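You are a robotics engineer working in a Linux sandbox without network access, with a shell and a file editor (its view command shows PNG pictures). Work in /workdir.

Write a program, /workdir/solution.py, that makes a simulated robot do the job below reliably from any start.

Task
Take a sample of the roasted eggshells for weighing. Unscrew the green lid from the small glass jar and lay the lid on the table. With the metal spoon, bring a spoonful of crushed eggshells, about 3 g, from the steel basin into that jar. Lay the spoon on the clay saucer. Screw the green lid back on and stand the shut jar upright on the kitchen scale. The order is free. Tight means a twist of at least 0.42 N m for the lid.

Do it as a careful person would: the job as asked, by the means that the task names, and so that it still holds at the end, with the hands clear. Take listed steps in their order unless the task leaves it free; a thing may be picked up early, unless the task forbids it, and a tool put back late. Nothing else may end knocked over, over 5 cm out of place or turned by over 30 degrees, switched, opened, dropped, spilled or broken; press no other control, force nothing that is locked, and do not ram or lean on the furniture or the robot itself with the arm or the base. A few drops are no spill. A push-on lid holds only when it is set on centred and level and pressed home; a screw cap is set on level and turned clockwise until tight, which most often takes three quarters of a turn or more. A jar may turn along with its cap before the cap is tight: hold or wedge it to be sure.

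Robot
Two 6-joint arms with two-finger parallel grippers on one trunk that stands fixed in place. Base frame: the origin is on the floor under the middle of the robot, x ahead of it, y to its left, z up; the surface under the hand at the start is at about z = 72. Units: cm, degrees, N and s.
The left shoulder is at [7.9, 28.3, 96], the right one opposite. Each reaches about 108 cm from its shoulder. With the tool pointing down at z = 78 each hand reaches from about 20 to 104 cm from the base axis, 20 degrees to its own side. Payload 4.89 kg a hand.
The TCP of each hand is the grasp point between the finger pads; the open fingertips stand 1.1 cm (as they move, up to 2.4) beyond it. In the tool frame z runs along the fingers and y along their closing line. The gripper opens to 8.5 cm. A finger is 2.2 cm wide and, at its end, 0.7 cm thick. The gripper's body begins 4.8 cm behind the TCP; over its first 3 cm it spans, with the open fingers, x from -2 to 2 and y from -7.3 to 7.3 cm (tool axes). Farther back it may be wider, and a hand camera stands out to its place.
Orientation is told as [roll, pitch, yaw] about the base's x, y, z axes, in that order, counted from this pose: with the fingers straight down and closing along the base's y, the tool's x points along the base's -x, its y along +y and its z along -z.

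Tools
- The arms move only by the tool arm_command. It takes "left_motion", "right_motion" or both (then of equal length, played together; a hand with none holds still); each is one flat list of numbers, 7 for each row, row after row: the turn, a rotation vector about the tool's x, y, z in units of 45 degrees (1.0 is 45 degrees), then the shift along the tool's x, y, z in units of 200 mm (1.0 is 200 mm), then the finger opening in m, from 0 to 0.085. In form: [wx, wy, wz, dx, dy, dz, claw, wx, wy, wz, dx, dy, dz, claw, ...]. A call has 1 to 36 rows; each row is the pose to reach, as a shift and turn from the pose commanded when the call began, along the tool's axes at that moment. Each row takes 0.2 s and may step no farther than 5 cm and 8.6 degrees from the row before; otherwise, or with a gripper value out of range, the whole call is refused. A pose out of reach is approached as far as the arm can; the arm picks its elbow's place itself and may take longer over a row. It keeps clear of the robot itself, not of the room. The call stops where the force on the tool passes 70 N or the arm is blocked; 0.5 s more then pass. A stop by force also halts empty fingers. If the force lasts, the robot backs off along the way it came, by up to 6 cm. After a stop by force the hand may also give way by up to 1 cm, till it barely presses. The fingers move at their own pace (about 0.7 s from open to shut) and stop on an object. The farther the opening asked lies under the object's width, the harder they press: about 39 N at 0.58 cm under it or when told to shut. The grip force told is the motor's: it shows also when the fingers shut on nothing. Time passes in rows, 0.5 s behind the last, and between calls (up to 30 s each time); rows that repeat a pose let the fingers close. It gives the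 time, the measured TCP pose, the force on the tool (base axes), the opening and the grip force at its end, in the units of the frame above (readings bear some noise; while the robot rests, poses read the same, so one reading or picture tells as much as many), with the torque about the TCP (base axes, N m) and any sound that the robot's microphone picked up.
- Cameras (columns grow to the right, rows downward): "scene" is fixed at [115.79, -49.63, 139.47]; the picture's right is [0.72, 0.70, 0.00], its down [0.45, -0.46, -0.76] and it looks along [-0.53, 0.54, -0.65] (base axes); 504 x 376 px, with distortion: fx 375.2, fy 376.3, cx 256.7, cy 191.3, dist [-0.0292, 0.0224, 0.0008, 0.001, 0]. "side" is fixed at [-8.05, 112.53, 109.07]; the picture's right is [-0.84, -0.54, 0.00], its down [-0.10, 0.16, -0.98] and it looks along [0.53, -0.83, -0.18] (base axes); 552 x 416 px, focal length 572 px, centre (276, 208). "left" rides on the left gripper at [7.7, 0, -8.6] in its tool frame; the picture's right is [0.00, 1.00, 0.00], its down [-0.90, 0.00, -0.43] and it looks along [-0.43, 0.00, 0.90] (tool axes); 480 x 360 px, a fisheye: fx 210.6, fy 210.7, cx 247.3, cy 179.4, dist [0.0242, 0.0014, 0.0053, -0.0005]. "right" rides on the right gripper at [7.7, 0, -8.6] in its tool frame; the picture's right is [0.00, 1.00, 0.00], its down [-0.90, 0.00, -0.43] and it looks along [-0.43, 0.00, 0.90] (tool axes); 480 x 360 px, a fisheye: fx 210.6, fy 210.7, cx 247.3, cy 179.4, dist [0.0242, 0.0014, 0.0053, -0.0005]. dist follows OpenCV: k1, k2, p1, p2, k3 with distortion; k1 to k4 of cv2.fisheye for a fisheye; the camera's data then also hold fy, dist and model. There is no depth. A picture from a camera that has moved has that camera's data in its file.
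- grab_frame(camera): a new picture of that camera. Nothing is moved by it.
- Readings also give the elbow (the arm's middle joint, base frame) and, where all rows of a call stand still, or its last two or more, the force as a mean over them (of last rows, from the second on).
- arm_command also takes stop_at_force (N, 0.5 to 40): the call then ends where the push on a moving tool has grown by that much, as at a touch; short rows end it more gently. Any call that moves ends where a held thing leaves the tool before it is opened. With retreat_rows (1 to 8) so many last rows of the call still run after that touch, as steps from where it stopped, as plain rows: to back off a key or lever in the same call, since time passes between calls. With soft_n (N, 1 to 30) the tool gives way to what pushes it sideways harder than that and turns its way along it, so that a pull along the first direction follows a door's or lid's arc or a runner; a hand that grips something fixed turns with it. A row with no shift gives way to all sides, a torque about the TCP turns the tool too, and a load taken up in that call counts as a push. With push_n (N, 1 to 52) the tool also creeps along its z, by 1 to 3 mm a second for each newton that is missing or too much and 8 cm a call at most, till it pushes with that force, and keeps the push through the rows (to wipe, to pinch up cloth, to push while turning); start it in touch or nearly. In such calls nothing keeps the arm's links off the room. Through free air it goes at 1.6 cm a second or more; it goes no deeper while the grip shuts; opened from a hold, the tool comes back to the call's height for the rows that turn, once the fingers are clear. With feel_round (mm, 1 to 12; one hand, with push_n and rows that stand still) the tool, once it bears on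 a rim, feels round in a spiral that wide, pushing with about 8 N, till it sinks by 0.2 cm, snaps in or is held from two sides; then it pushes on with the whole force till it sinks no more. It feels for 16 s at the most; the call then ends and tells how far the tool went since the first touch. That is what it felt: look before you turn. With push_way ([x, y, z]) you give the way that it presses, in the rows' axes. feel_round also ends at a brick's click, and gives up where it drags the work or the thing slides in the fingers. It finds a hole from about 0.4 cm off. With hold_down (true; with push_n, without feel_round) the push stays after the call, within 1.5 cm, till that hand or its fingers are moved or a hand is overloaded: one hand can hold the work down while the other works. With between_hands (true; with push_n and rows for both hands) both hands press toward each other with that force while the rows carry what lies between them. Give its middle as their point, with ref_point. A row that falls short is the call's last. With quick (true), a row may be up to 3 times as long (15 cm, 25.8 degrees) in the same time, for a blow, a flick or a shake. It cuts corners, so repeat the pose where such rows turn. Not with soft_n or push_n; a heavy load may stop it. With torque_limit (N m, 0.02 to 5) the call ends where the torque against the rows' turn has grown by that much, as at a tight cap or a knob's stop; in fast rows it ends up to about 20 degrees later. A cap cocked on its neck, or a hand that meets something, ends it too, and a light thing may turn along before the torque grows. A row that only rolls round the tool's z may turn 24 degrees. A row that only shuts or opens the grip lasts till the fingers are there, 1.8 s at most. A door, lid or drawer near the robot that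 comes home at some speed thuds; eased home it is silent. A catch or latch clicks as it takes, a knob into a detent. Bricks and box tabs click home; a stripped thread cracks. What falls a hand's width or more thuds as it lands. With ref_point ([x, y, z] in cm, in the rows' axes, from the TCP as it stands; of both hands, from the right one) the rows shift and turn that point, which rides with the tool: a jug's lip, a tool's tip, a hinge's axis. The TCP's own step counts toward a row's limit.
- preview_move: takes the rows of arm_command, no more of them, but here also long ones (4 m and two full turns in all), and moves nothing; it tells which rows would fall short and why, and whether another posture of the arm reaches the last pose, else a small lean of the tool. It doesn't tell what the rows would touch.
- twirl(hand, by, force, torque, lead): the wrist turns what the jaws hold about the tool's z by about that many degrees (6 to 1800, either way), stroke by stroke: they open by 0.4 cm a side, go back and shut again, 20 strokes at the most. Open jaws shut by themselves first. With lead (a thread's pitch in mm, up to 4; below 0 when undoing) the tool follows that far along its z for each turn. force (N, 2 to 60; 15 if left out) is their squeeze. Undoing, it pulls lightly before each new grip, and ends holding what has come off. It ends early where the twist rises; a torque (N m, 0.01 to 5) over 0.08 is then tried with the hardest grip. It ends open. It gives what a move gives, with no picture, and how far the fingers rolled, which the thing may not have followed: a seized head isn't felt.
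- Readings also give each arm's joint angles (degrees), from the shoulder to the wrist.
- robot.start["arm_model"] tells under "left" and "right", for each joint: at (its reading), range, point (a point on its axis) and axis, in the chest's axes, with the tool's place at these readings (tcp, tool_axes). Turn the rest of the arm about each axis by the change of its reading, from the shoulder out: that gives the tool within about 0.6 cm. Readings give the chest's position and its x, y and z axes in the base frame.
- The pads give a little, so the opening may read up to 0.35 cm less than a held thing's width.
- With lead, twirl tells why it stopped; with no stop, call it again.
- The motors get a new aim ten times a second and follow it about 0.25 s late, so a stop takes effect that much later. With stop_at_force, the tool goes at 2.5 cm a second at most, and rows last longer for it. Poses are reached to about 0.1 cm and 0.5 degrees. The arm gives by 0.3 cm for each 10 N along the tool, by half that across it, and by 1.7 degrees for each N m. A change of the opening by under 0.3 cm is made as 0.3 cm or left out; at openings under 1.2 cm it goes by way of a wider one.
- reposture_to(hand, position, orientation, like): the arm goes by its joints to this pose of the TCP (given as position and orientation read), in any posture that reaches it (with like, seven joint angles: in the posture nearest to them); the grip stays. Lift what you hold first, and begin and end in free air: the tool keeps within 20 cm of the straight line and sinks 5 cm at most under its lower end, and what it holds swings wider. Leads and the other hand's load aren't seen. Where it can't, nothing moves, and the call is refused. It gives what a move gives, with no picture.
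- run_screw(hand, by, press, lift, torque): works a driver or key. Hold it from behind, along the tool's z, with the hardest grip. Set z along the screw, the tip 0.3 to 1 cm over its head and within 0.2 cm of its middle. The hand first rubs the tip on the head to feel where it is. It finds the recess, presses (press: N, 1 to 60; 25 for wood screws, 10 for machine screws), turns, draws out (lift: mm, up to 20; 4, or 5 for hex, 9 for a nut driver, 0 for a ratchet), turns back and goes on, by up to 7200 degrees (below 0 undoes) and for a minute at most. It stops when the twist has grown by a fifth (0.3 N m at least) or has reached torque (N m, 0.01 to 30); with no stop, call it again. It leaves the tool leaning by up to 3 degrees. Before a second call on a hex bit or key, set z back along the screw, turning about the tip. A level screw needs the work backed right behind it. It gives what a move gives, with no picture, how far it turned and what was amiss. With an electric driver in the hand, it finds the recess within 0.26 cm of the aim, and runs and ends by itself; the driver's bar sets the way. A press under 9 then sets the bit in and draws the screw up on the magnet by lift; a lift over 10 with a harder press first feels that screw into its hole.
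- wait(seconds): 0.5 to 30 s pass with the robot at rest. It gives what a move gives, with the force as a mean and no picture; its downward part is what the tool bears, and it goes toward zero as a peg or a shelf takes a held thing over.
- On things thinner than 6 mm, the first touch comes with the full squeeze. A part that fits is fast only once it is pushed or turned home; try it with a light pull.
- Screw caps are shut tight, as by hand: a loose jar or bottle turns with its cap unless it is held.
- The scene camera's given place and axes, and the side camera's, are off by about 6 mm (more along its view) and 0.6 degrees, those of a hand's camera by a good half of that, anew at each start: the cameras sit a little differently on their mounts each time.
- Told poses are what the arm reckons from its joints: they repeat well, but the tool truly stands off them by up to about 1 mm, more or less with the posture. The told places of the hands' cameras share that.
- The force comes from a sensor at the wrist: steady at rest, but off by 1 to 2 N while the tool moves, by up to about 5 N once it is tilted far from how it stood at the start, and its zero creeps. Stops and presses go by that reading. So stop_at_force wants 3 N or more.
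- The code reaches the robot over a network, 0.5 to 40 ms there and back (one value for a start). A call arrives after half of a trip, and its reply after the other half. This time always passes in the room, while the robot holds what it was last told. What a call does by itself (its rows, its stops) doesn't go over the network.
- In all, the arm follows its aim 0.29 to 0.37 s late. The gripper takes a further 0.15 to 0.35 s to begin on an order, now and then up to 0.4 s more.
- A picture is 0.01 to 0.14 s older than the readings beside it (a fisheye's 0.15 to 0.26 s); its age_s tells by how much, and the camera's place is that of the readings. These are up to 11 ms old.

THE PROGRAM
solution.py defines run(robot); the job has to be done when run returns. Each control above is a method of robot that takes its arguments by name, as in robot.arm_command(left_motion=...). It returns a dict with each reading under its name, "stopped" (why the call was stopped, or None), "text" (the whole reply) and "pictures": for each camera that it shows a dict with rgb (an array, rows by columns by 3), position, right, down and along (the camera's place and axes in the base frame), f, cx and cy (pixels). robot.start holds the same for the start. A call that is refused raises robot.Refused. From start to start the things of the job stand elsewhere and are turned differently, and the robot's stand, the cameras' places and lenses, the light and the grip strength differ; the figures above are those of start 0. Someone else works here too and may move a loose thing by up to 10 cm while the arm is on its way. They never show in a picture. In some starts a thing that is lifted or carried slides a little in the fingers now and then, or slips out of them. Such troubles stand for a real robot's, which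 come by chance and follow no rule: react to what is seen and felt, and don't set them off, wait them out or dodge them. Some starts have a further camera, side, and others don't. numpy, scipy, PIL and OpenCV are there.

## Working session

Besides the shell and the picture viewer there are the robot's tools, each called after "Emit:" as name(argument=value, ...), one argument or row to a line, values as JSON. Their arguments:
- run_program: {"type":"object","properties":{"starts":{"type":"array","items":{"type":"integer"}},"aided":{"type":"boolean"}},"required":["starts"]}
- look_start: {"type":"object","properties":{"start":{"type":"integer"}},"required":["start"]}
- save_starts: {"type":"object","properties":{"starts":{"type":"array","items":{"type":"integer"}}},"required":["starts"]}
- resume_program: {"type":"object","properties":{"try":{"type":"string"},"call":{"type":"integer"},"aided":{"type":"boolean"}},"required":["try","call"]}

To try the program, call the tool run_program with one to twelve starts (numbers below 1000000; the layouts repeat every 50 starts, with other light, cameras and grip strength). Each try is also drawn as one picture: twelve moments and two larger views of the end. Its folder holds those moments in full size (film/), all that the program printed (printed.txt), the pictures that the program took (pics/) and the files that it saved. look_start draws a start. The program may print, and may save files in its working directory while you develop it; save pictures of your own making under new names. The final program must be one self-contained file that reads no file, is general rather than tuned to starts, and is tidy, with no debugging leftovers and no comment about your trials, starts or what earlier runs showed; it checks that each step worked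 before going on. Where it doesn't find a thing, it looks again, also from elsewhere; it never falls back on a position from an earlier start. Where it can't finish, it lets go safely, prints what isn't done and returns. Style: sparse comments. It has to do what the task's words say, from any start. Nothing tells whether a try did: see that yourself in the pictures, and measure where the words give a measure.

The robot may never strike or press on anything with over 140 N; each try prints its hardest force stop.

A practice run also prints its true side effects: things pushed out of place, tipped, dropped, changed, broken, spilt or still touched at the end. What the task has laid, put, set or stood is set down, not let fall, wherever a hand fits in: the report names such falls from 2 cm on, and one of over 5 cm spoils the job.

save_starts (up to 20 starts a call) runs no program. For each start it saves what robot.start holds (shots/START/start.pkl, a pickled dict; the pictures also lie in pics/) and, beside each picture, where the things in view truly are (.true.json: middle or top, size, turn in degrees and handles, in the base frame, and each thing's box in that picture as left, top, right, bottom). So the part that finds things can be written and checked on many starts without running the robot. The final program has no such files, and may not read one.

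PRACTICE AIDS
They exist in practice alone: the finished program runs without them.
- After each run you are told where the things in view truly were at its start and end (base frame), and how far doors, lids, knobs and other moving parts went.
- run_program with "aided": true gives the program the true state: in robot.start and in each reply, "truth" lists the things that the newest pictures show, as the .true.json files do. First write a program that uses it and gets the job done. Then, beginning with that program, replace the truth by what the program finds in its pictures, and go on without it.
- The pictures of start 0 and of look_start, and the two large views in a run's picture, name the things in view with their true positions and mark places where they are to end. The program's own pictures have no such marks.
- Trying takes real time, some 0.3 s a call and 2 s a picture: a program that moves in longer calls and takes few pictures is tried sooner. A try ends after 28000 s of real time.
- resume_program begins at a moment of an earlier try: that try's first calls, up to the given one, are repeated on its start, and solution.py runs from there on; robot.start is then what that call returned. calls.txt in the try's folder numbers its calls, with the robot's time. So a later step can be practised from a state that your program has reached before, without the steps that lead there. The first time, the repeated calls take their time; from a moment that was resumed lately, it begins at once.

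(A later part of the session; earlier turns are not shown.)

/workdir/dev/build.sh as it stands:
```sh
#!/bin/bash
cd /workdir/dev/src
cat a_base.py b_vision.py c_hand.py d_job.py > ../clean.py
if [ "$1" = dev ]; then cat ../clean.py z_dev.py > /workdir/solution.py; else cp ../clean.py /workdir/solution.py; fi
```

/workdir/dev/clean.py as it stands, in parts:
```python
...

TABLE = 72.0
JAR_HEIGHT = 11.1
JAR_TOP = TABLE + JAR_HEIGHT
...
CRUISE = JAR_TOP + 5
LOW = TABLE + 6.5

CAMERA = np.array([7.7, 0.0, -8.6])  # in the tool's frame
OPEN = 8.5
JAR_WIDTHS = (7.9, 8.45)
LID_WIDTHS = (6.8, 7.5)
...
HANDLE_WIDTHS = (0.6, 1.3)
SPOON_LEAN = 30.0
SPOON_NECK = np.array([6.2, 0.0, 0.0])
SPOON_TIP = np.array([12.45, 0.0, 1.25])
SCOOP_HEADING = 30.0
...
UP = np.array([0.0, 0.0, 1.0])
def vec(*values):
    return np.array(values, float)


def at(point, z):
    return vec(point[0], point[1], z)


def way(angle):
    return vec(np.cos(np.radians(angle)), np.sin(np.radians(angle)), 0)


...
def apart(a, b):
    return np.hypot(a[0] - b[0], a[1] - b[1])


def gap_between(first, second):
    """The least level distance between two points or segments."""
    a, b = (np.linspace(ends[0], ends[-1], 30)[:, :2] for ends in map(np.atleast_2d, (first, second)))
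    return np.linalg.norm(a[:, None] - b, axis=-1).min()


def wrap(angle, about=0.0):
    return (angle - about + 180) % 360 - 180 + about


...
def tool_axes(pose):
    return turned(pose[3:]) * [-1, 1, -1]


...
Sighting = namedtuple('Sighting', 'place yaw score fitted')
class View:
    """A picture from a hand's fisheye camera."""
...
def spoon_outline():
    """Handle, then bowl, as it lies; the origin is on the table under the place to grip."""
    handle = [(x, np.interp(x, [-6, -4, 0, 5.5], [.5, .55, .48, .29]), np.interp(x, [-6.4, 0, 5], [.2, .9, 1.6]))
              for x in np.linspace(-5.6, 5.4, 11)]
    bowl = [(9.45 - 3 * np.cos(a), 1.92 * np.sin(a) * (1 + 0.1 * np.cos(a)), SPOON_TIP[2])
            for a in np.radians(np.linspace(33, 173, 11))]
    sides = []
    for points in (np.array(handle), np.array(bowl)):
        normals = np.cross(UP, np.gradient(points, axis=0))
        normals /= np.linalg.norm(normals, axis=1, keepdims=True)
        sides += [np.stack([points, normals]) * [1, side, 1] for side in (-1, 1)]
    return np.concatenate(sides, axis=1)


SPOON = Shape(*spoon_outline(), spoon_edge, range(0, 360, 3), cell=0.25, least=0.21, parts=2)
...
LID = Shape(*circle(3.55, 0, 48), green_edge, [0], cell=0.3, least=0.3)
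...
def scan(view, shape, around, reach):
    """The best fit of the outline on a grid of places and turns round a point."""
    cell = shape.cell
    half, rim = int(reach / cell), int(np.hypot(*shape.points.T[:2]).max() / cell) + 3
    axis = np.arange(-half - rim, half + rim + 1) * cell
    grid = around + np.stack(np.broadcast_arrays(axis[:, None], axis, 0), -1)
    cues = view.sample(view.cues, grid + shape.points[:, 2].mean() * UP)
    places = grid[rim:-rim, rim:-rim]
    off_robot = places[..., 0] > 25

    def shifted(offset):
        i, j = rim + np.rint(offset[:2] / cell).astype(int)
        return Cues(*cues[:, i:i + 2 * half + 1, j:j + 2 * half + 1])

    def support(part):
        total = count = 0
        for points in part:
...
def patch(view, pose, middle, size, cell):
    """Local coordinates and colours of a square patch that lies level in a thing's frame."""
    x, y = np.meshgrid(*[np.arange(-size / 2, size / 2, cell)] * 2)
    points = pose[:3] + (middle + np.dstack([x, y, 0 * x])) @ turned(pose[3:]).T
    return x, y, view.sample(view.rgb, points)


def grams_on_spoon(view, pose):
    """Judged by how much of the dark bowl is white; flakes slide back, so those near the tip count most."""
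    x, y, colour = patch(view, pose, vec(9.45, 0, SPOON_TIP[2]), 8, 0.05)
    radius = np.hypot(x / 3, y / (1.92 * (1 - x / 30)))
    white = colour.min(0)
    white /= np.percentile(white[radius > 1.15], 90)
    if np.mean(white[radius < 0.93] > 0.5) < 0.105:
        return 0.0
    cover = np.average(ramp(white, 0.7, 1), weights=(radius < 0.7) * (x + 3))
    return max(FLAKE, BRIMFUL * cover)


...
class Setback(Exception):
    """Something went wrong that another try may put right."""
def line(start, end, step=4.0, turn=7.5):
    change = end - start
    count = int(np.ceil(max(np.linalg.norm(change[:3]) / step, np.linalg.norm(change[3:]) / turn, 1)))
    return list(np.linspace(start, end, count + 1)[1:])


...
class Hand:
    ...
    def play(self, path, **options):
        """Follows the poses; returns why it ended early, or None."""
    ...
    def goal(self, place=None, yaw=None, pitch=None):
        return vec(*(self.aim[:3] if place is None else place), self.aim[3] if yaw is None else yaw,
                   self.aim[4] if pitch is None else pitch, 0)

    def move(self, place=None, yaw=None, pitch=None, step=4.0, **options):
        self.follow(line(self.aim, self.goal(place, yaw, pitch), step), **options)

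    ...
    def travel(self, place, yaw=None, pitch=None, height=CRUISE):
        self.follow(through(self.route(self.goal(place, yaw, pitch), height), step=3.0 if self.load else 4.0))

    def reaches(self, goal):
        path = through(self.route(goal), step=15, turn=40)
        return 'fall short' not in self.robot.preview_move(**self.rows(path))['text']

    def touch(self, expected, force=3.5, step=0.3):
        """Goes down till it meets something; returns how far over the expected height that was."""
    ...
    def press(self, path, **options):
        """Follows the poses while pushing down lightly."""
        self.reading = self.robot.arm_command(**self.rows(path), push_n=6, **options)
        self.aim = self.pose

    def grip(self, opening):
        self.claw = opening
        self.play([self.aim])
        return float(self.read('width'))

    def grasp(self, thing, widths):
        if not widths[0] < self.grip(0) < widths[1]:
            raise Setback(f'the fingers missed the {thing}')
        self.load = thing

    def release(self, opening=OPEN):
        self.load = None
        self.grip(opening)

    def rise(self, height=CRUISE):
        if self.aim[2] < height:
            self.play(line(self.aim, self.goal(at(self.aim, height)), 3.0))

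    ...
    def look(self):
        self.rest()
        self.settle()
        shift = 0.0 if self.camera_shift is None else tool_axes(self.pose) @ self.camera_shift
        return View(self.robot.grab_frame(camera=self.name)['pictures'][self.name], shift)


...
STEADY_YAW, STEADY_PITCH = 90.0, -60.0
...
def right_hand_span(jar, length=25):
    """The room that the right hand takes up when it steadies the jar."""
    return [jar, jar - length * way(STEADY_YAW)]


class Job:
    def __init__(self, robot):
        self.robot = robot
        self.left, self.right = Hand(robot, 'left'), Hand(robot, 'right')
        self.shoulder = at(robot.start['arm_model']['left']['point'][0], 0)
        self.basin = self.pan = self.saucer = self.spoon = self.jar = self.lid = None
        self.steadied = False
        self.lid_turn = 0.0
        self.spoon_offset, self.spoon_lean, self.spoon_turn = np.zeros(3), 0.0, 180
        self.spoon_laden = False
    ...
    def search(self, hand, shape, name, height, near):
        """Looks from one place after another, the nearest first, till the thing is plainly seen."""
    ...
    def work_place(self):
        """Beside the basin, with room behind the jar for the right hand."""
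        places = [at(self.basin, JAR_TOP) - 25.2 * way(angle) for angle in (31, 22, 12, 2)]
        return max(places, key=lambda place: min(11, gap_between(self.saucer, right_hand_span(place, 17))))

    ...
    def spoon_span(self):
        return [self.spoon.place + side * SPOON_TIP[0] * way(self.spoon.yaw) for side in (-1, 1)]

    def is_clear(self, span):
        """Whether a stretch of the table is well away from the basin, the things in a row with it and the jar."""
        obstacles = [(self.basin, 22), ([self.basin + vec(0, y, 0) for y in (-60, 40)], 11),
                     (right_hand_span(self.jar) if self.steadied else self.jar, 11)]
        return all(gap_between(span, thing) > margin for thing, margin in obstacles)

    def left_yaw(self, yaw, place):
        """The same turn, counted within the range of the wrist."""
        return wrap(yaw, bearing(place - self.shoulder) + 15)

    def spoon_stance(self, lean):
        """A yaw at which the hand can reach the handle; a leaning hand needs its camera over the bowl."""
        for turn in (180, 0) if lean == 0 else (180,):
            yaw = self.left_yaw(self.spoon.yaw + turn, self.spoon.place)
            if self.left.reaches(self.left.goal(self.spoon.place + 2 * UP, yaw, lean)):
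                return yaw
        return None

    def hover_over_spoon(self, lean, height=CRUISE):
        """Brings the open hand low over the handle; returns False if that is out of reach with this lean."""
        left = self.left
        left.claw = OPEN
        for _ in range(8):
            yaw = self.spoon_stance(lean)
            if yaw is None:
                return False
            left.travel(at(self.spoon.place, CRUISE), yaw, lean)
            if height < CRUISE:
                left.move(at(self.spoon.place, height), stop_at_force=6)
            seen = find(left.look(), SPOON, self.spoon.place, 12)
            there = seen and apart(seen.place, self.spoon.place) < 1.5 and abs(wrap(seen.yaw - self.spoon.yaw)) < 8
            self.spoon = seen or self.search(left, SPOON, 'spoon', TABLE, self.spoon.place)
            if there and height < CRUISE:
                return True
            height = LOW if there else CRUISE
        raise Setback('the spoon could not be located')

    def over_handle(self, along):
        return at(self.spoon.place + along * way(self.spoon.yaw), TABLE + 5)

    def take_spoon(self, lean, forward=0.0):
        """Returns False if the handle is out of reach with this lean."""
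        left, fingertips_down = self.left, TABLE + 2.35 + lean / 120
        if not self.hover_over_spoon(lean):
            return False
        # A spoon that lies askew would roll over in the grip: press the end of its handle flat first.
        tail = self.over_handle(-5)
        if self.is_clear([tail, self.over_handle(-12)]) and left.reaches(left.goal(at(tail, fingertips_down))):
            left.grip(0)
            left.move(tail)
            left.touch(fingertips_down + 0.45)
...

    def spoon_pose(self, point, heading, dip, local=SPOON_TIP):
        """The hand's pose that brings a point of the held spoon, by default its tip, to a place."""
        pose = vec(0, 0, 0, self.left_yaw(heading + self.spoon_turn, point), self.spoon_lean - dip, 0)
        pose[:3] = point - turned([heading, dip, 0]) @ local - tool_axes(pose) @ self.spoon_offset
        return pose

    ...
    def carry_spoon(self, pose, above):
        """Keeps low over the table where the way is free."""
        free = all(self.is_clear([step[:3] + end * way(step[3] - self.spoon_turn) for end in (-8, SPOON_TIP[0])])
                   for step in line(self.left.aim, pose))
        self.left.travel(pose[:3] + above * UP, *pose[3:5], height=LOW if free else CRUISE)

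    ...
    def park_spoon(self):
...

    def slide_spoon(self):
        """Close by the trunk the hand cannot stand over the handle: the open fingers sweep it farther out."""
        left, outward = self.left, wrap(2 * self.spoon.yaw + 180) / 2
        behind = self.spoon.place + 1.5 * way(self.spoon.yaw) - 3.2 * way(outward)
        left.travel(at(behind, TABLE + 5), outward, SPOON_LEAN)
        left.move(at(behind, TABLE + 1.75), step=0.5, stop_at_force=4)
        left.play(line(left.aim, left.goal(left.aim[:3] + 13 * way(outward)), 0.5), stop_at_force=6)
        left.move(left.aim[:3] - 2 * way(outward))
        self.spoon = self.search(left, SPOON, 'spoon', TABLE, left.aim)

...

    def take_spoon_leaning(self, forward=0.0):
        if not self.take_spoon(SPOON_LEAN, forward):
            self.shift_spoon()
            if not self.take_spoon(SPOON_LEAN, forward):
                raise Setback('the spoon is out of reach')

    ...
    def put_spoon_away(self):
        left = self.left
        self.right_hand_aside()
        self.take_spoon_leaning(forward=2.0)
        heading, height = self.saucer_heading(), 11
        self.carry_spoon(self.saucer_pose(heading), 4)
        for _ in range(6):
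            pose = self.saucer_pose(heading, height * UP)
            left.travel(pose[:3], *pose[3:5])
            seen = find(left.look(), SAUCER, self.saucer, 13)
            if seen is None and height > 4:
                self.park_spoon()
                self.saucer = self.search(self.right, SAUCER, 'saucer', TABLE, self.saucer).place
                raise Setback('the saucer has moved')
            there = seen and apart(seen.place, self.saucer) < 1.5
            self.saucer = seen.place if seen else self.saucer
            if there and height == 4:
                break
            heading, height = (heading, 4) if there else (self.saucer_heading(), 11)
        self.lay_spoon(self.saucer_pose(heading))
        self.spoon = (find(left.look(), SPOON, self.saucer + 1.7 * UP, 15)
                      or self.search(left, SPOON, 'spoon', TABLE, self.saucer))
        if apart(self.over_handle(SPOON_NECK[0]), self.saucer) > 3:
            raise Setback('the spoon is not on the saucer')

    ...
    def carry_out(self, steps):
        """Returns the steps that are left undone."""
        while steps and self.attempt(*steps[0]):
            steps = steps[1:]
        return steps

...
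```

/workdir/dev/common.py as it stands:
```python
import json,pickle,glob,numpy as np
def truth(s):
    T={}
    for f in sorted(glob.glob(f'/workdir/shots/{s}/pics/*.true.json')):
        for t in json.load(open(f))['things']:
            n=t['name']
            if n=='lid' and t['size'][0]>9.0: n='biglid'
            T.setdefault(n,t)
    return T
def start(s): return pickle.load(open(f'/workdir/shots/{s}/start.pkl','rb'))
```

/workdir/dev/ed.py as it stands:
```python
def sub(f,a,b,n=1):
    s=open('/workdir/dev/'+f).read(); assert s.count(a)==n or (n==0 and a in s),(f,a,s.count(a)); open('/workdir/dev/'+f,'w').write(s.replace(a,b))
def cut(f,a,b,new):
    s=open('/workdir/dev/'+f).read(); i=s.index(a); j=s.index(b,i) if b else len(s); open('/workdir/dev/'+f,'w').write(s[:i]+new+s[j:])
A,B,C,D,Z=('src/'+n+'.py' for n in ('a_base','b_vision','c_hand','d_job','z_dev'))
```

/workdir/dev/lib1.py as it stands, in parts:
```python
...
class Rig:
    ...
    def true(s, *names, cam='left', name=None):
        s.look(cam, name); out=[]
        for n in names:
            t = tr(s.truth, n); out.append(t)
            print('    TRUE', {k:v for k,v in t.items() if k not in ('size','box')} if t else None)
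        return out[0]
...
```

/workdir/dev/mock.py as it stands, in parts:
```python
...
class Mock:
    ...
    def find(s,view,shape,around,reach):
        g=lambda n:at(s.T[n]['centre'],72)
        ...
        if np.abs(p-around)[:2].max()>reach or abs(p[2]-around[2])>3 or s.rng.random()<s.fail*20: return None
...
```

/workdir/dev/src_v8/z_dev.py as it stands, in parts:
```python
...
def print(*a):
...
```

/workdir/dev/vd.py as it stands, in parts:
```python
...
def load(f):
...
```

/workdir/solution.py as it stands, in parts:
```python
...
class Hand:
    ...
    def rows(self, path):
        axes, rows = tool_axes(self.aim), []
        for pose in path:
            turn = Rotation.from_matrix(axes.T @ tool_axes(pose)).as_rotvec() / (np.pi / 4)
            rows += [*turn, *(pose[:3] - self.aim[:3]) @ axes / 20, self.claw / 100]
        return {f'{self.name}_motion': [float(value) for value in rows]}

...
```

View /workdir/dev/m2.png

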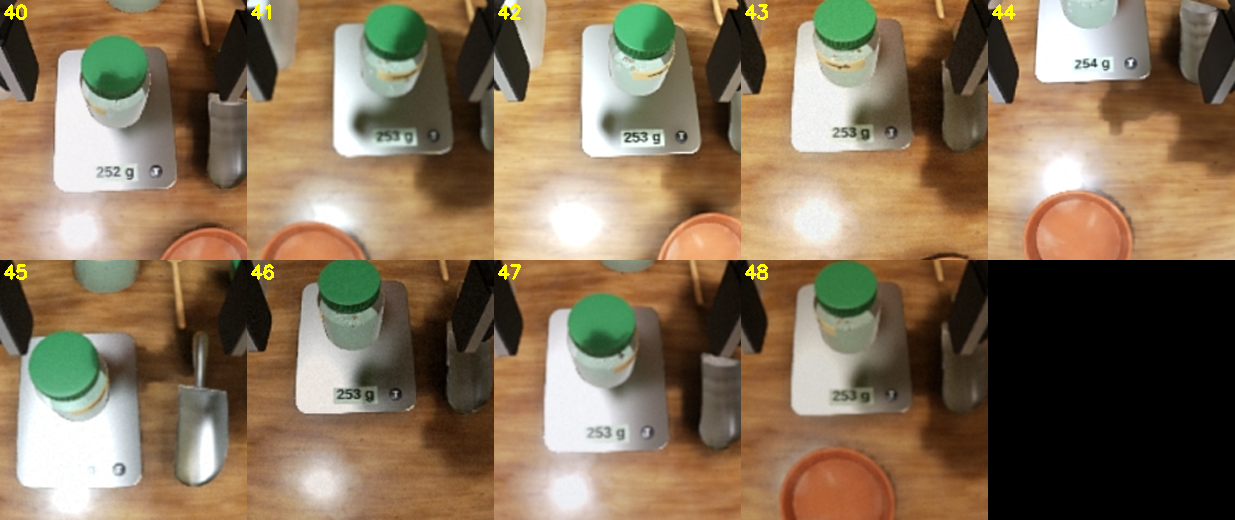

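View /workdir/runs/027_start49/film.png

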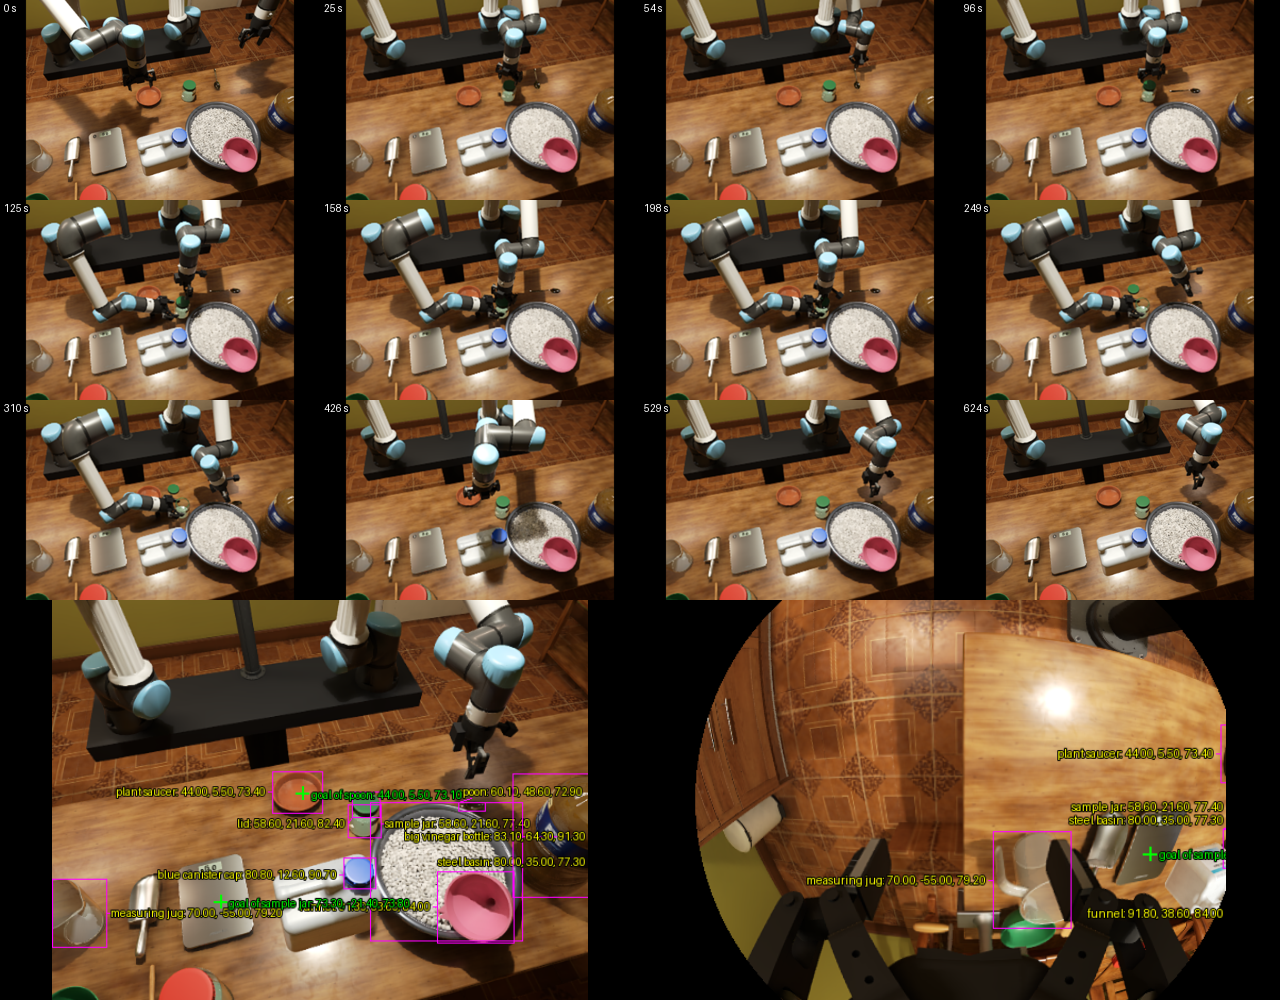

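```bash
cd /workdir/dev; cat > e27.py <<'EOF'
from ed import *
sub(A, '''CAMERA = np.array([7.7, 0.0, -8.6])  # in the tool's frame
''', '''CAMERA = np.array([7.7, 0.0, -8.6])  # in the tool's frame
HAND_CORNERS = np.array([CAMERA, (0, 5.3, -7), (0, -5.3, -7), (-2, 0, -11)])
''')
sub(A, 'SPOON_TIP = ', 'SPOON_BOWL = np.array([9.45, 0.0, 1.25])\nSPOON_TIP = ')
sub(B, 'patch(view, pose, vec(9.45, 0, SPOON_TIP[2]), 8, 0.05)', 'patch(view, pose, SPOON_BOWL, 8, 0.05)')
sub(B, '[(9.45 - 3 * np.cos(a), 1.92 * np.sin(a) * (1 + 0.1 * np.cos(a)), SPOON_TIP[2])', '[SPOON_BOWL + (-3 * np.cos(a), 1.92 * np.sin(a) * (1 + 0.1 * np.cos(a)), 0)')
cut(D, '    def is_clear(self, span):', '    def left_yaw(', '''    def clearance(self, span):
        """How far a point or stretch is from the basin, the tall things in a row with it, the jar and its hand."""
        things = [(self.basin, 18), ([self.basin + vec(0, y, 0) for y in (-60, 40)], 6.5), (self.jar, 4.7)]
        if self.steadied:
            things.append((right_hand_span(self.jar - 3 * way(STEADY_YAW)), 7))
        return min(gap_between(span, thing) - radius for thing, radius in things)

''')
cut(D, '    def spoon_stance(self, lean):', '    def spoon_pose(', '''    def spoon_stance(self, lean):
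        """A yaw at which the hand can get at the handle; a leaning hand needs its camera over the bowl."""
        for turn in (180, 0) if lean == 0 else (180,):
            yaw = self.left_yaw(self.spoon.yaw + turn, self.spoon.place)
            pose = self.left.goal(self.spoon.place + 2 * UP, yaw, lean)
            if min(map(self.clearance, pose[:3] + HAND_CORNERS @ tool_axes(pose).T)) > 2 and self.left.reaches(pose):
                return yaw
        return None

    def hover_over_spoon(self, lean, height=CRUISE):
        """Brings the open hand low over the handle; returns False if it cannot get there with this lean."""
        left = self.left
        for _ in range(8):
            yaw = self.spoon_stance(lean)
            if yaw is None:
                return False
            left.claw = OPEN
            left.travel(at(self.spoon.place, CRUISE), yaw, lean)
            if height < CRUISE and left.play(line(left.aim, left.goal(at(left.aim, height))), stop_at_force=6):
                return False
            seen = find(left.look(), SPOON, self.spoon.place, 12)
            there = seen and apart(seen.place, self.spoon.place) < 1.5 and abs(wrap(seen.yaw - self.spoon.yaw)) < 8
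            self.spoon = seen or self.search(left, SPOON, 'spoon', TABLE, self.spoon.place)
            if there and height < CRUISE:
                return True
            height = LOW if there else CRUISE
        raise Setback('the spoon could not be located')

    def over_spoon(self, along):
        return at(self.spoon.place + along * way(self.spoon.yaw), TABLE + 5)

    def take_spoon(self, lean, forward=0.0):
        """Returns False if the hand cannot get at the handle with this lean."""
        left = self.left
        if not self.hover_over_spoon(lean):
            return False
        # A spoon that lies askew would roll over in the grip: press the end of its handle flat first.
        tail = self.over_spoon(-5)
        if self.clearance([tail, self.over_spoon(-12)]) > 7 and left.reaches(left.goal(at(tail, TABLE + 2))):
            left.grip(0)
            left.move(tail)
            left.touch(fingertips_down(lean) + 0.45)
            left.move(tail)
            if not self.hover_over_spoon(lean, LOW):
                return False
        left.grip(2.4)
        left.move(self.over_spoon(forward), left.aim[3] + wrap(2 * (self.spoon.yaw - left.aim[3])) / 2)
        if left.touch(fingertips_down(lean)) > 0.5:
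            left.rise()
            return False
        left.move(left.aim[:3] + 0.15 * UP)
        left.grasp('spoon', HANDLE_WIDTHS)
        self.spoon_offset = ((TABLE - left.pose[2]) * UP - forward * way(self.spoon.yaw)) @ tool_axes(left.pose)
        self.spoon_lean, self.spoon_turn = lean, 180 * round((left.aim[3] - self.spoon.yaw) / 180)
        left.move(left.aim[:3] + 4 * UP, step=1.5)
        return True

''')
sub(D, '''        free = all(self.is_clear([step[:3] + end * way(step[3] - self.spoon_turn) for end in (-8, SPOON_TIP[0])])
''', '''        free = all(self.clearance([step[:3] + end * way(step[3] - self.spoon_turn) for end in (-8, SPOON_TIP[0])]) > 5
''')
sub(D, 'self.over_handle(SPOON_NECK[0])', 'self.over_spoon(SPOON_NECK[0])')
sub(D, '''class Job:
''', '''def fingertips_down(lean):
    """The hand's height when its nearly shut fingers meet the table."""
    return TABLE + 2.35 + lean / 120


class Job:
''')
cut(D, '    def slide_spoon(self):', '    def take_spoon_leaning(', '''    def way_out(self, place, length):
        """The yaw along which the leaning hand can draw something from a place into the open."""
        def openness(yaw):
            stops = [place + share * length * way(yaw) for share in (0.3, 0.6, 1)]
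            rooms = [min(self.clearance(stop), apart(stop, self.saucer) - 7, stop[0] - 28) for stop in stops]
            return np.prod(np.clip(rooms, 0.1, length))

        for yaw in sorted(self.left_yaw(np.arange(0, 360, 20), place), key=openness, reverse=True)[:6]:
            if all(self.left.reaches(self.left.goal(place + by * way(yaw), yaw, SPOON_LEAN)) for by in (0, length)):
                return yaw
        raise Setback('the spoon is out of reach')

    def drag_spoon(self, length=15):
        """Where the hand cannot get at the handle, its shut fingertips draw the spoon out by the bowl."""
        left, bowl = self.left, self.over_spoon(SPOON_BOWL[0])
        yaw = self.way_out(bowl, length)
        left.claw = OPEN
        left.travel(at(bowl, CRUISE), yaw, SPOON_LEAN)
        seen = find(left.look(), SPOON, self.spoon.place, 3)
        if seen:
            self.spoon = seen
            left.grip(0)
            left.move(self.over_spoon(SPOON_BOWL[0]), stop_at_force=5)
            if left.touch(fingertips_down(SPOON_LEAN) + 0.2) > 0.4:
                raise Setback('the spoon does not lie on the table')
            left.press(line(left.aim, left.goal(left.aim[:3] + length * way(yaw)), 0.6),
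                       push_way=(-UP @ tool_axes(left.aim)).tolist())
            left.rise()
            left.release()
        self.spoon = self.search(left, SPOON, 'spoon', TABLE, left.aim)

    def shift_spoon(self):
        if not self.take_spoon(0):
            self.drag_spoon()
            if not self.take_spoon(0):
                raise Setback('the spoon is out of reach')
        self.park_spoon()

''')
EOF
python e27.py; ./build.sh dev; python mock.py 'range(2)' 0 2>&1 | tail -3; grep -n grab ../runs/027_start49/calls.txt | sed -n '19,25p' | tr '\n' ';'; cat ../runs/027_start49/pics/026_left.json | tr -d ' \n' | cut -c1-500
```

```text
0 t 668 calls 530 pics 86 ['Done.']
1 t 484 calls 416 pics 63 ['Done.']
152:152 216.9 s grab_frame;156:156 222.6 s grab_frame;161:161 229.8 s grab_frame;171:171 244.3 s grab_frame;175:175 248.2 s grab_frame;185:185 257.9 s grab_frame;195:195 267.5 s grab_frame;{"position":[43.61,21.45,96.31],"right":[-0.7058,0.7084,0.0021],"down":[0.6409,0.6373,0.4279],"along":[0.3018,0.3033,-0.9038],"f":210.6,"cx":247.3,"cy":179.4,"fy":210.7,"dist":[0.0242,0.0014,0.0053,-0.0005],"model":"fisheye","age_s":0.246}
```

```bash
cd /workdir/dev; python - <<'EOF'
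import json,numpy as np,cv2
from clean import *
S=[];P=[]
lid=vec(48.6,28.6,JAR_TOP)
for n,y in ((26,45),(30,-45),(33,0)):
    d=json.load(open(f'../runs/027_start49/pics/{n:03d}_left.json')); d['rgb']=cv2.imread(f'../runs/027_start49/pics/{n:03d}_left.png')[:,:,::-1]
    s=find(View(d),LID,lid,2.5); S.append(np.hstack([np.eye(3,2),-tool_axes(vec(0,0,0,y,0,0))])); P.append(s.fitted-lid[2]*UP)
sol,mis=np.linalg.lstsq(np.vstack(S),np.concatenate(P),rcond=None)[:2]; print(sol,mis)
open('x_probe3.py','w').write(f'''

def probe(j):
    j.left.camera_shift = vec(*{sol[2:].round(3).tolist()})
    j.basin, j.jar, j.saucer, j.pan, j.steadied = vec(80, 35, 72), vec(58.6, 21.6, JAR_TOP), vec(44, 5.5, 72), vec(73.3, -21.4, 72), True
    j.lid = vec(41.6, 21.6, 73.5); j.right.claw = 0
    j.spoon = Sighting(vec(59.7, 45.6, 72), 82, 0, None)
    j.take_spoon_leaning(); j.left.look()
    j.park_spoon()
    for yaw in (165, -75, -135, 75):
        j.way_out = lambda place, length: j.left_yaw(yaw, place)
        j.spoon = j.search(j.left, SPOON, 'spoon', TABLE, j.spoon.place)
        j.drag_spoon(9)
    raise SystemExit('probe only')
Job.run = probe
''')
EOF
./build.sh dev; cat x_probe3.py >> ../solution.py
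```

```text
[48.63506071 28.48272726  0.51259636  0.34484012 -1.00463745] [0.01517939]
```

Emit:
resume_program(
  try="027_start49",
  call=156,
  aided=true,
)

```text
start 49: the program crashed; ended at 223 s after 6 calls; force stops 0; side effects: spare jar is still touched; picture: runs/028_start49/film.png
truly, at the start (base frame, cm): sample jar middle [48.6, 28.6, 77.4], turned 147.0 degrees; spoon middle [39.4, 50.8, 72.9], turned -18.0 degrees; steel basin middle [80.0, 35.0, 77.3], turned -90.0 degrees; plant saucer middle [44.0, 5.5, 73.4], turned 143.0 degrees; kitchen scale pan top [73.3, -21.4, 73.8], turned -88.0 degrees; blue canister cap middle [80.8, 12.6, 90.7], turned -87.0 degrees; plastic canister middle [81.2, 5.0, 81.9], turned -87.0 degrees; lid middle [48.6, 28.6, 82.4], turned 147.0 degrees; kitchen scale middle [71.5, -21.5, 72.9], turned -88.0 degrees; kitchen scale tare button middle [63.1, -27.3, 73.9], slid to -0.0 (shut 0.0, open 0.2); big vinegar bottle middle [83.1, 64.3, 91.3], turned -46.0 degrees
truly, at the end (base frame, cm): sample jar middle [58.6, 21.5, 77.4], turned 147.0 degrees; spoon middle [50.4, 52.0, 72.9], turned 75.0 degrees; steel basin middle [80.0, 35.0, 77.3], turned -90.0 degrees; plant saucer middle [44.0, 5.5, 73.4], turned 143.0 degrees; kitchen scale pan top [73.3, -21.4, 73.8], turned -88.0 degrees; lid middle [41.6, 21.6, 72.7], turned -176.0 degrees; blue canister cap middle [80.8, 12.6, 90.7], turned -87.0 degrees; plastic canister middle [81.2, 5.0, 81.9], turned -87.0 degrees; big vinegar bottle middle [83.1, 64.3, 91.3], turned -46.0 degrees; funnel middle [92.1, 38.7, 84.3], turned -115.0 degrees; white bottle cap middle [83.1, 64.3, 109.9], turned -46.0 degrees; orange beaker middle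 [71.0, 85.0, 77.8], turned -90.0 degrees; kitchen scale middle [71.5, -21.5, 72.9], turned -88.0 degrees
truly, parts that move: kitchen scale tare button slides from 0 (shut) to 2 (open) mm: -0 at the start, -0 to -0 on the way, -0 at the end
Traceback (most recent call last):
  File "solution.py", line 1193, in run
    SPY = Spy(robot); JOB = Job(SPY); JOB.run()
                                      ~~~~~~~^^
  File "solution.py", line 1205, in probe
    j.take_spoon_leaning(); j.left.look()
    ~~~~~~~~~~~~~~~~~~~~^^
  File "solution.py", line 925, in take_spoon_leaning
    self.shift_spoon()
    ~~~~~~~~~~~~~~~~^^
  File "solution.py", line 918, in shift_spoon
    self.drag_spoon()
    ~~~~~~~~~~~~~~~^^
  File "solution.py", line 900, in drag_spoon
    yaw = self.way_out(bowl, length)
  File "solution.py", line 895, in way_out
    raise Setback('the spoon is out of reach')
<run_path>.Setback: the spoon is out of reach
```

```bash
cd /workdir/dev; cat ../runs/028_start49/log.txt | cut -c1-220; sed -n '150,176p' ../runs/027_start49/calls.txt | tr '\n' ';'; for n in 179 184 189 200 204; do python -c "
import json;d=json.load(open('../runs/027_start49/pics/${n}_left.json'));print(d['position'])"; done
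```

```text
1 drag_spoon>way_out PREVIEW left hand would fall short: row 7, 8, 9 (row 7: joint 6 at its end (1 is at the shoulder); short by 0.6 cm and 107.0 degrees; another postur
2 drag_spoon>way_out PREVIEW left hand would fall short: row 6, 7, 8 (row 6: joint 6 at its end (1 is at the shoulder); short by 0.9 cm and 129.0 degrees; another postur
3 drag_spoon>way_out PREVIEW left hand would fall short: row 6, 7, 8, 9 (row 6: joint 6 at its end (1 is at the shoulder); short by 0.7 cm and 127.0 degrees; another pos
4 drag_spoon>way_out PREVIEW left hand would fall short: row 7, 8, 9, 10 (row 7: joint 6 at its end (1 is at the shoulder); short by 0.5 cm and 103.0 degrees; another po
5 drag_spoon>way_out PREVIEW left hand would fall short: row 7, 8 (row 7: joint 6 at its end (1 is at the shoulder); short by 0.7 cm and 111.0 degrees; another posture o
6 drag_spoon>way_out PREVIEW left hand would fall short: row 6, 7, 8, 9, 10 (row 6: joint 6 at its end (1 is at the shoulder); short by 0.6 cm and 126.0 degrees; another
150 215.8 s arm_command;151 216.8 s wait;152 216.9 s grab_frame;153 217.0 s preview_move;154 221.6 s arm_command;155 222.6 s wait;156 222.6 s grab_frame;157 223.3 s preview_move;158 224.2 s arm_command;159 228.8 s arm_command;160 229.8 s wait;161 229.8 s grab_frame;162 230.4 s preview_move;163 232.2 s arm_command;164 233.3 s arm_command;165 235.8 s arm_command;166 236.7 s arm_command;167 236.8 s preview_move;168 238.7 s arm_command;169 243.2 s arm_command;170 244.3 s wait;171 244.3 s grab_frame;172 245.0 s preview_move;173 247.1 s arm_command;174 248.1 s wait;175 248.2 s grab_frame;176 248.8 s preview_move;[33.96, 21.49, 86.64]
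[50.41, 51.55, 99.46]
[50.36, 51.2, 89.92]
[50.41, 51.29, 89.87]
[60.09, 47.72, 99.47]
```

```bash
cd /workdir/dev; cat > e28.py <<'EOF'
from ed import *
sub(C, '''        axes, rows = tool_axes(self.aim), []
        for pose in path:
            turn = Rotation.from_matrix(axes.T @ tool_axes(pose)).as_rotvec() / (np.pi / 4)
            rows += [*turn, *(pose[:3] - self.aim[:3]) @ axes / 20, self.claw / 100]
''', '''        axes, rows, turn = tool_axes(self.aim), [], np.zeros(3)
        for pose in path:
            before, turn = turn, Rotation.from_matrix(axes.T @ tool_axes(pose)).as_rotvec(degrees=True)
            if np.linalg.norm(turn - before) > 250:  # keep counting past a half turn
                turn *= 1 - 360 / np.linalg.norm(turn)
            rows += [*turn / 45, *(pose[:3] - self.aim[:3]) @ axes / 20, self.claw / 100]
''')
EOF
python e28.py; cat > x_probe4.py <<'EOF'


def probe(j):
    L = j.left
    L.camera_shift = vec(0.513, 0.345, -1.005)
    j.basin, j.jar, j.saucer, j.pan, j.steadied = vec(80, 35, 72), vec(58.6, 21.6, JAR_TOP), vec(44, 5.5, 72), vec(73.3, -21.4, 72), True
    j.lid = vec(41.6, 21.6, 73.5); j.right.claw = 0
    j.spoon = Sighting(vec(49.6, 49.1, 72), 75, 0, None)
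    print('Try', [(y, L.reaches(L.goal(vec(61, 55, 77), y, 30))) for y in (-150, 0, 60, 100, 140, 160, 180, 200)])
    for yaw in (165, -75, 20, -150, 60):
        j.way_out = lambda place, length: j.left_yaw(yaw, place)
        j.drag_spoon(9)
    raise SystemExit('probe only')
Job.run = probe
EOF
./build.sh dev; cat x_probe4.py >> ../solution.py
```

```text
(no output)
```

Emit:
resume_program(
  try="027_start49",
  call=156,
  aided=true,
)

```text
start 49: the program crashed; ended at 315 s after 49 calls; force stops 0; side effects: spare jar is still touched; picture: runs/029_start49/film.png
truly, at the start (base frame, cm): sample jar middle [48.6, 28.6, 77.4], turned 147.0 degrees; spoon middle [39.4, 50.8, 72.9], turned -18.0 degrees; steel basin middle [80.0, 35.0, 77.3], turned -90.0 degrees; plant saucer middle [44.0, 5.5, 73.4], turned 143.0 degrees; kitchen scale pan top [73.3, -21.4, 73.8], turned -88.0 degrees; blue canister cap middle [80.8, 12.6, 90.7], turned -87.0 degrees; plastic canister middle [81.2, 5.0, 81.9], turned -87.0 degrees; lid middle [48.6, 28.6, 82.4], turned 147.0 degrees; kitchen scale middle [71.5, -21.5, 72.9], turned -88.0 degrees; kitchen scale tare button middle [63.1, -27.3, 73.9], slid to -0.0 (shut 0.0, open 0.2); big vinegar bottle middle [83.1, 64.3, 91.3], turned -46.0 degrees
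truly, at the end (base frame, cm): sample jar middle [58.6, 21.5, 77.4], turned 147.0 degrees; spoon middle [51.6, 48.4, 72.9], turned 75.0 degrees; steel basin middle [80.0, 35.0, 77.3], turned -90.0 degrees; plant saucer middle [44.0, 5.5, 73.4], turned 143.0 degrees; kitchen scale pan top [73.3, -21.4, 73.8], turned -88.0 degrees; lid middle [41.6, 21.6, 72.7], turned -176.0 degrees; blue canister cap middle [80.8, 12.6, 90.7], turned -87.0 degrees; plastic canister middle [81.2, 5.0, 81.9], turned -87.0 degrees; big vinegar bottle middle [83.1, 64.3, 91.3], turned -46.0 degrees; orange beaker middle [71.0, 85.0, 77.8], turned -90.0 degrees; white bottle cap middle [83.1, 64.3, 109.9], turned -46.0 degrees; funnel middle [92.1, 38.7, 84.3], turned -115.0 degrees; kitchen scale middle [71.5, -21.5, 72.9], turned -88.0 degrees
truly, parts that move: kitchen scale tare button slides from 0 (shut) to 2 (open) mm: -0 at the start, -0 to -0 on the way, -0 at the end
Try [(-150, False), (0, True), (60, True), (100, True), (140, True), (160, True), (180, True), (200, True)]
Traceback (most recent call last):
  File "solution.py", line 1195, in run
    SPY = Spy(robot); JOB = Job(SPY); JOB.run()
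                                      ~~~~~~~^^
  File "solution.py", line 1211, in probe
    j.drag_spoon(9)
    ~~~~~~~~~~~~^^^
  File "solution.py", line 904, in drag_spoon
    left.travel(at(bowl, CRUISE), yaw, SPOON_LEAN)
    ~~~~~~~~~~~^^^^^^^^^^^^^^^^^^^^^^^^^^^^^^^^^^^
  File "solution.py", line 399, in travel
    self.follow(through(self.route(self.goal(place, yaw, pitch), height), step=3.0 if self.load else 4.0))
    ~~~~~~~~~~~^^^^^^^^^^^^^^^^^^^^^^^^^^^^^^^^^^^^^^^^^^^^^^^^^^^^^^^^^^^^^^^^^^^^^^^^^^^^^^^^^^^^^^^^^^^
  File "solution.py", line 376, in follow
    raise Setback(f'the {self.name} arm stopped: {reason}')
<run_path>.Setback: the left arm stopped: it fell short
```

```bash
cd /workdir/dev; ./lg 029_start49 | cut -c1-200 | grep -v 'w 8\.[45]' | head -50
```

```text
1 PREVIEW left hand would fall short: row 4 (row 4: joint 6 at its end (1 is at the shoulder); short by 8.6 cm and 1.0 degrees; another posture of the
Try [(-150 False) (0 True) (60 True) (100 True) (140 True) (160 True) (180 True) (200 True)]
 FIND spoon [49.71 49.25 72. ] yaw 74.7 score 0.35 z 72.00 TRUE [49.62 49.1 72.9 ] yaw 75.0 tilt 4 ERR [0.09 0.15]
13 drag_spoon t 235.0 l [52.08 58.21 88.15] [0.2 30.2 164.7] F [-0.4 0.6 -0.4] Tz 0.0 w 0.0 36.3
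14 drag_spoon t 240.2 l [52.24 58.4 77.01] [0.2 30.2 164.7] F [-1.2 0.1 0.2] Tz 0.06 w 0.0 35.8
15 drag_spoon t 242.6 l [52.26 58.36 75.03] [0.3 30.2 164.7] F [-1.1 0.0 1.9] Tz 0.04 w 0.0 36.2 !! [TOUCH]
16 drag_spoon t 246.5 l [43.64 60.79 75.02] [0.0 30.4 164.6] F [1.2 -0.2 6.2] Tz 0.04 w 0.0 34.6
17 drag_spoon t 248.2 l [43.62 60.71 87.89] [0.2 30.2 164.7] F [-1.2 0.3 -0.8] Tz 0.03 w 0.0 36.4
 FIND spoon [41.54 51.25 72. ] yaw 73.9 score 0.37 z 72.00 TRUE [41.37 51.39 72.9 ] yaw 76.0 tilt 17 ERR [ 0.17 -0.14]
 FIND spoon [41.26 51.09 72. ] yaw 74.6 score 0.40 z 72.00 TRUE [41.37 51.39 72.9 ] yaw 76.0 tilt 17 ERR [-0.12 -0.3 ]
26 drag_spoon t 265.0 l [44.28 60.35 88.14] [0.2 29.9 -74.9] F [1.2 0.5 0.1] Tz 0.12 w 0.0 33.2
27 drag_spoon t 270.2 l [43.83 60.26 77.05] [0.2 29.9 -74.9] F [1.0 0.6 -0.4] Tz 0.12 w 0.0 33.1
28 drag_spoon t 272.5 l [43.91 60.26 75.05] [0.2 30.0 -74.9] F [0.6 0.8 0.2] Tz 0.09 w 0.0 33.1 !! [TOUCH]
29 drag_spoon t 276.2 l [46.22 51.64 75.05] [0.3 30.2 -74.8] F [0.6 3.2 4.7] Tz 0.12 w 0.0 33.2
30 drag_spoon t 278.0 l [46.1 51.57 87.87] [0.3 29.9 -74.9] F [0.8 1.1 -0.7] Tz 0.11 w 0.0 33.1
 FIND spoon [43.79 42.45 72. ] yaw 74.8 score 0.45 z 72.00 TRUE [43.67 42.79 72.9 ] yaw 76.0 tilt 17 ERR [ 0.11 -0.34]
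 FIND spoon [43.86 42.54 72. ] yaw 74.7 score 0.50 z 72.00 TRUE [43.67 42.79 72.9 ] yaw 76.0 tilt 17 ERR [ 0.18 -0.25]
39 drag_spoon t 290.8 l [46.23 51.55 88.06] [-0.3 30.0 19.9] F [0.9 1.2 1.2] Tz 0.08 w 0.0 34.4
40 drag_spoon t 295.9 l [46.33 51.58 76.93] [-0.3 30.0 19.9] F [0.9 0.9 1.3] Tz 0.06 w 0.0 33.9
41 drag_spoon t 298.2 l [46.31 51.56 75.01] [-0.2 30.0 19.9] F [1.1 0.6 1.8] Tz 0.05 w 0.0 34.7 !! [TOUCH]
42 drag_spoon t 302.1 l [54.8 54.64 74.77] [-0.3 30.2 19.9] F [-1.9 0.4 7.8] Tz 0.07 w 0.0 35.0
43 drag_spoon t 303.9 l [54.76 54.67 87.98] [0.1 30.0 20.1] F [1.6 1.1 0.3] Tz 0.03 w 0.0 34.8
 FIND spoon [51.08 45.34 72. ] yaw 75.1 score 0.38 z 72.00 TRUE [50.82 45.5 72.9 ] yaw 75.0 tilt 4 ERR [ 0.25 -0.16]
```

```bash
cd /workdir/dev; cat > e29.py <<'EOF'
from ed import *
cut(D, '    def way_out(self, place, length):', '    def drag_spoon(', '''    def way_out(self, bowl, length):
        """The yaw along which the leaning hand can draw the spoon into the open."""
        def openness(yaw):
            spans = [self.spoon_span() + share * length * way(yaw) for share in (0.3, 0.6, 1)]
            rooms = [min(self.clearance(span), gap_between(span, self.saucer) - 7, span[:, 0].min() - NEAR_EDGE)
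                     for span in spans]
            return np.prod(np.clip(rooms, 0.1, length))

        for yaw in sorted(self.left_yaw(np.arange(0, 360, 20), bowl), key=openness, reverse=True)[:6]:
            if all(self.left.reaches(self.left.goal(bowl + by * way(yaw), yaw, SPOON_LEAN)) for by in (0, length)):
                return yaw
        raise Setback('the spoon is out of reach')

''')
sub(A, 'TABLE = 72.0\n', 'TABLE, NEAR_EDGE = 72.0, 25.0\n')
sub(B, 'places[..., 0] > 25', 'places[..., 0] > NEAR_EDGE')
sub(D, 'def drag_spoon(self, length=15)', 'def drag_spoon(self, length=12)')
EOF
python e29.py; cat > x_probe3.py <<'EOF'


def probe(j):
    j.left.camera_shift = vec(0.513, 0.345, -1.005)
    j.basin, j.jar, j.saucer, j.pan, j.steadied = vec(80, 35, 72), vec(58.6, 21.55, JAR_TOP), vec(44, 5.5, 72), vec(73.3, -21.4, 72), True
    j.lid = vec(41.6, 21.6, 73.5); j.right.claw = 0
    j.spoon = Sighting(vec(49.6, 49.1, 72), 75, 0, None)
    print('Done', j.carry_out([('fill', j.fill_jar), ('shut', j.shut_jar), ('leave', j.leave_jar), ('weigh', j.weigh_jar), ('spoon', j.put_spoon_away)]))
Job.run = probe
EOF
./build.sh dev; cat x_probe3.py >> ../solution.py
cat > st.py <<'EOF'
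# stance model and way out on all known layouts, also after random 10 cm moves
import json,glob,numpy as np
from clean import *
class L:
    aim=np.zeros(6); goal=Hand.goal
    def reaches(s,p): return True
rng=np.random.default_rng(0); n=bad=stuck=0
for s in range(40):
    T={}
    for f in glob.glob(f'/workdir/shots/{s}/pics/*.true.json'):
        d=json.load(open(f)); d=d['things'] if isinstance(d,dict) else d
        for t in d: T[t['name']]=t
    if 'spoon' not in T: continue
    j=Job.__new__(Job); j.left=L(); j.shoulder=vec(6,42,0); j.steadied=False
    j.basin,j.jar,j.saucer=(at(T[k]['centre'],72) for k in('steel basin','sample jar','plant saucer'))
    t=T['spoon']; p=at(t['centre'],72)-3*way(t['yaw']); j.spoon=Sighting(p,t['yaw'],0,p)
    if j.spoon_stance(30) is None or j.spoon_stance(0) is None: print(s,p.round(),t['yaw'],j.jar,j.spoon_stance(30),j.spoon_stance(0))
    for st in (False,True):
      if st:
        j.jar=j.work_place(); j.steadied=True; j.spoon=Sighting(p,t['yaw'],0,p)
        if gap_between(j.spoon_span(), right_hand_span(j.jar))<18: p=at(j.jar,72)+vec(-9,23,0); t={'yaw':75}
      for k in range(10):
        q=p+10*way(rng.uniform(0,360)); j.spoon=Sighting(q,t['yaw']+rng.uniform(-20,20),0,q); n+=1
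        if j.spoon_stance(30) is None and j.spoon_stance(0) is None:
            bad+=1; y=j.way_out(q,12); j.spoon=j.spoon._replace(place=q+12*way(y))
            if j.spoon_stance(0) is None or j.spoon.place[0]<29: stuck+=1; print('  ',s,st,q.round(),round(j.spoon.yaw),j.jar.round(),y,j.spoon_stance(0))
print(n,bad,stuck)
EOF
python st.py
```

```text
800 39 0
```

Emit:
resume_program(
  try="027_start49",
  call=171,
  aided=true,
)

```text
start 49: the program ran to its end; ended at 612 s after 238 calls; force stops 0; side effects: none; picture: runs/030_start49/film.png
truly, at the start (base frame, cm): sample jar middle [48.6, 28.6, 77.4], turned 147.0 degrees; spoon middle [39.4, 50.8, 72.9], turned -18.0 degrees; steel basin middle [80.0, 35.0, 77.3], turned -90.0 degrees; plant saucer middle [44.0, 5.5, 73.4], turned 143.0 degrees; kitchen scale pan top [73.3, -21.4, 73.8], turned -88.0 degrees; blue canister cap middle [80.8, 12.6, 90.7], turned -87.0 degrees; plastic canister middle [81.2, 5.0, 81.9], turned -87.0 degrees; lid middle [48.6, 28.6, 82.4], turned 147.0 degrees; kitchen scale middle [71.5, -21.5, 72.9], turned -88.0 degrees; kitchen scale tare button middle [63.1, -27.3, 73.9], slid to -0.0 (shut 0.0, open 0.2); big vinegar bottle middle [83.1, 64.3, 91.3], turned -46.0 degrees
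truly, at the end (base frame, cm): sample jar middle [73.4, -21.4, 79.2], turned 146.0 degrees; spoon middle [40.9, 5.6, 74.6], turned 2.0 degrees; steel basin middle [80.0, 35.0, 77.3], turned -90.0 degrees; plant saucer middle [44.0, 5.5, 73.4], turned 143.0 degrees; kitchen scale pan top [73.3, -21.4, 73.8], turned -88.0 degrees; lid middle [73.4, -21.4, 84.2], turned -79.0 degrees; kitchen scale tare button middle [63.1, -27.3, 73.9], slid to -0.0 (shut 0.0, open 0.2); kitchen scale middle [71.5, -21.5, 72.9], turned -88.0 degrees; hand scoop middle [71.5, -38.5, 74.1], turned -4.0 degrees; plastic canister middle [81.2, 5.0, 81.9], turned -87.0 degrees; lid middle [96.5, -25.0, 88.4], turned -105.0 degrees; blue canister cap middle [80.8, 12.6, 90.7], turned -87.0 degrees; small batch jar middle [96.5, -25.0, 80.4], turned -105.0 degrees; measuring jug middle [70.0, -55.0, 79.2], turned -110.0 degrees; wooden spoon middle [95.0, -37.0, 72.8], turned 0.0 degrees
truly, parts that move: kitchen scale tare button slides from 0 (shut) to 2 (open) mm: -0 at the start, -0 to -0 on the way, -0 at the end
Trying to fill: the left arm stopped: stopped in row 4 (left hand): the held thing left the tool; the commanded pose is now the measured one.
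Done []
```

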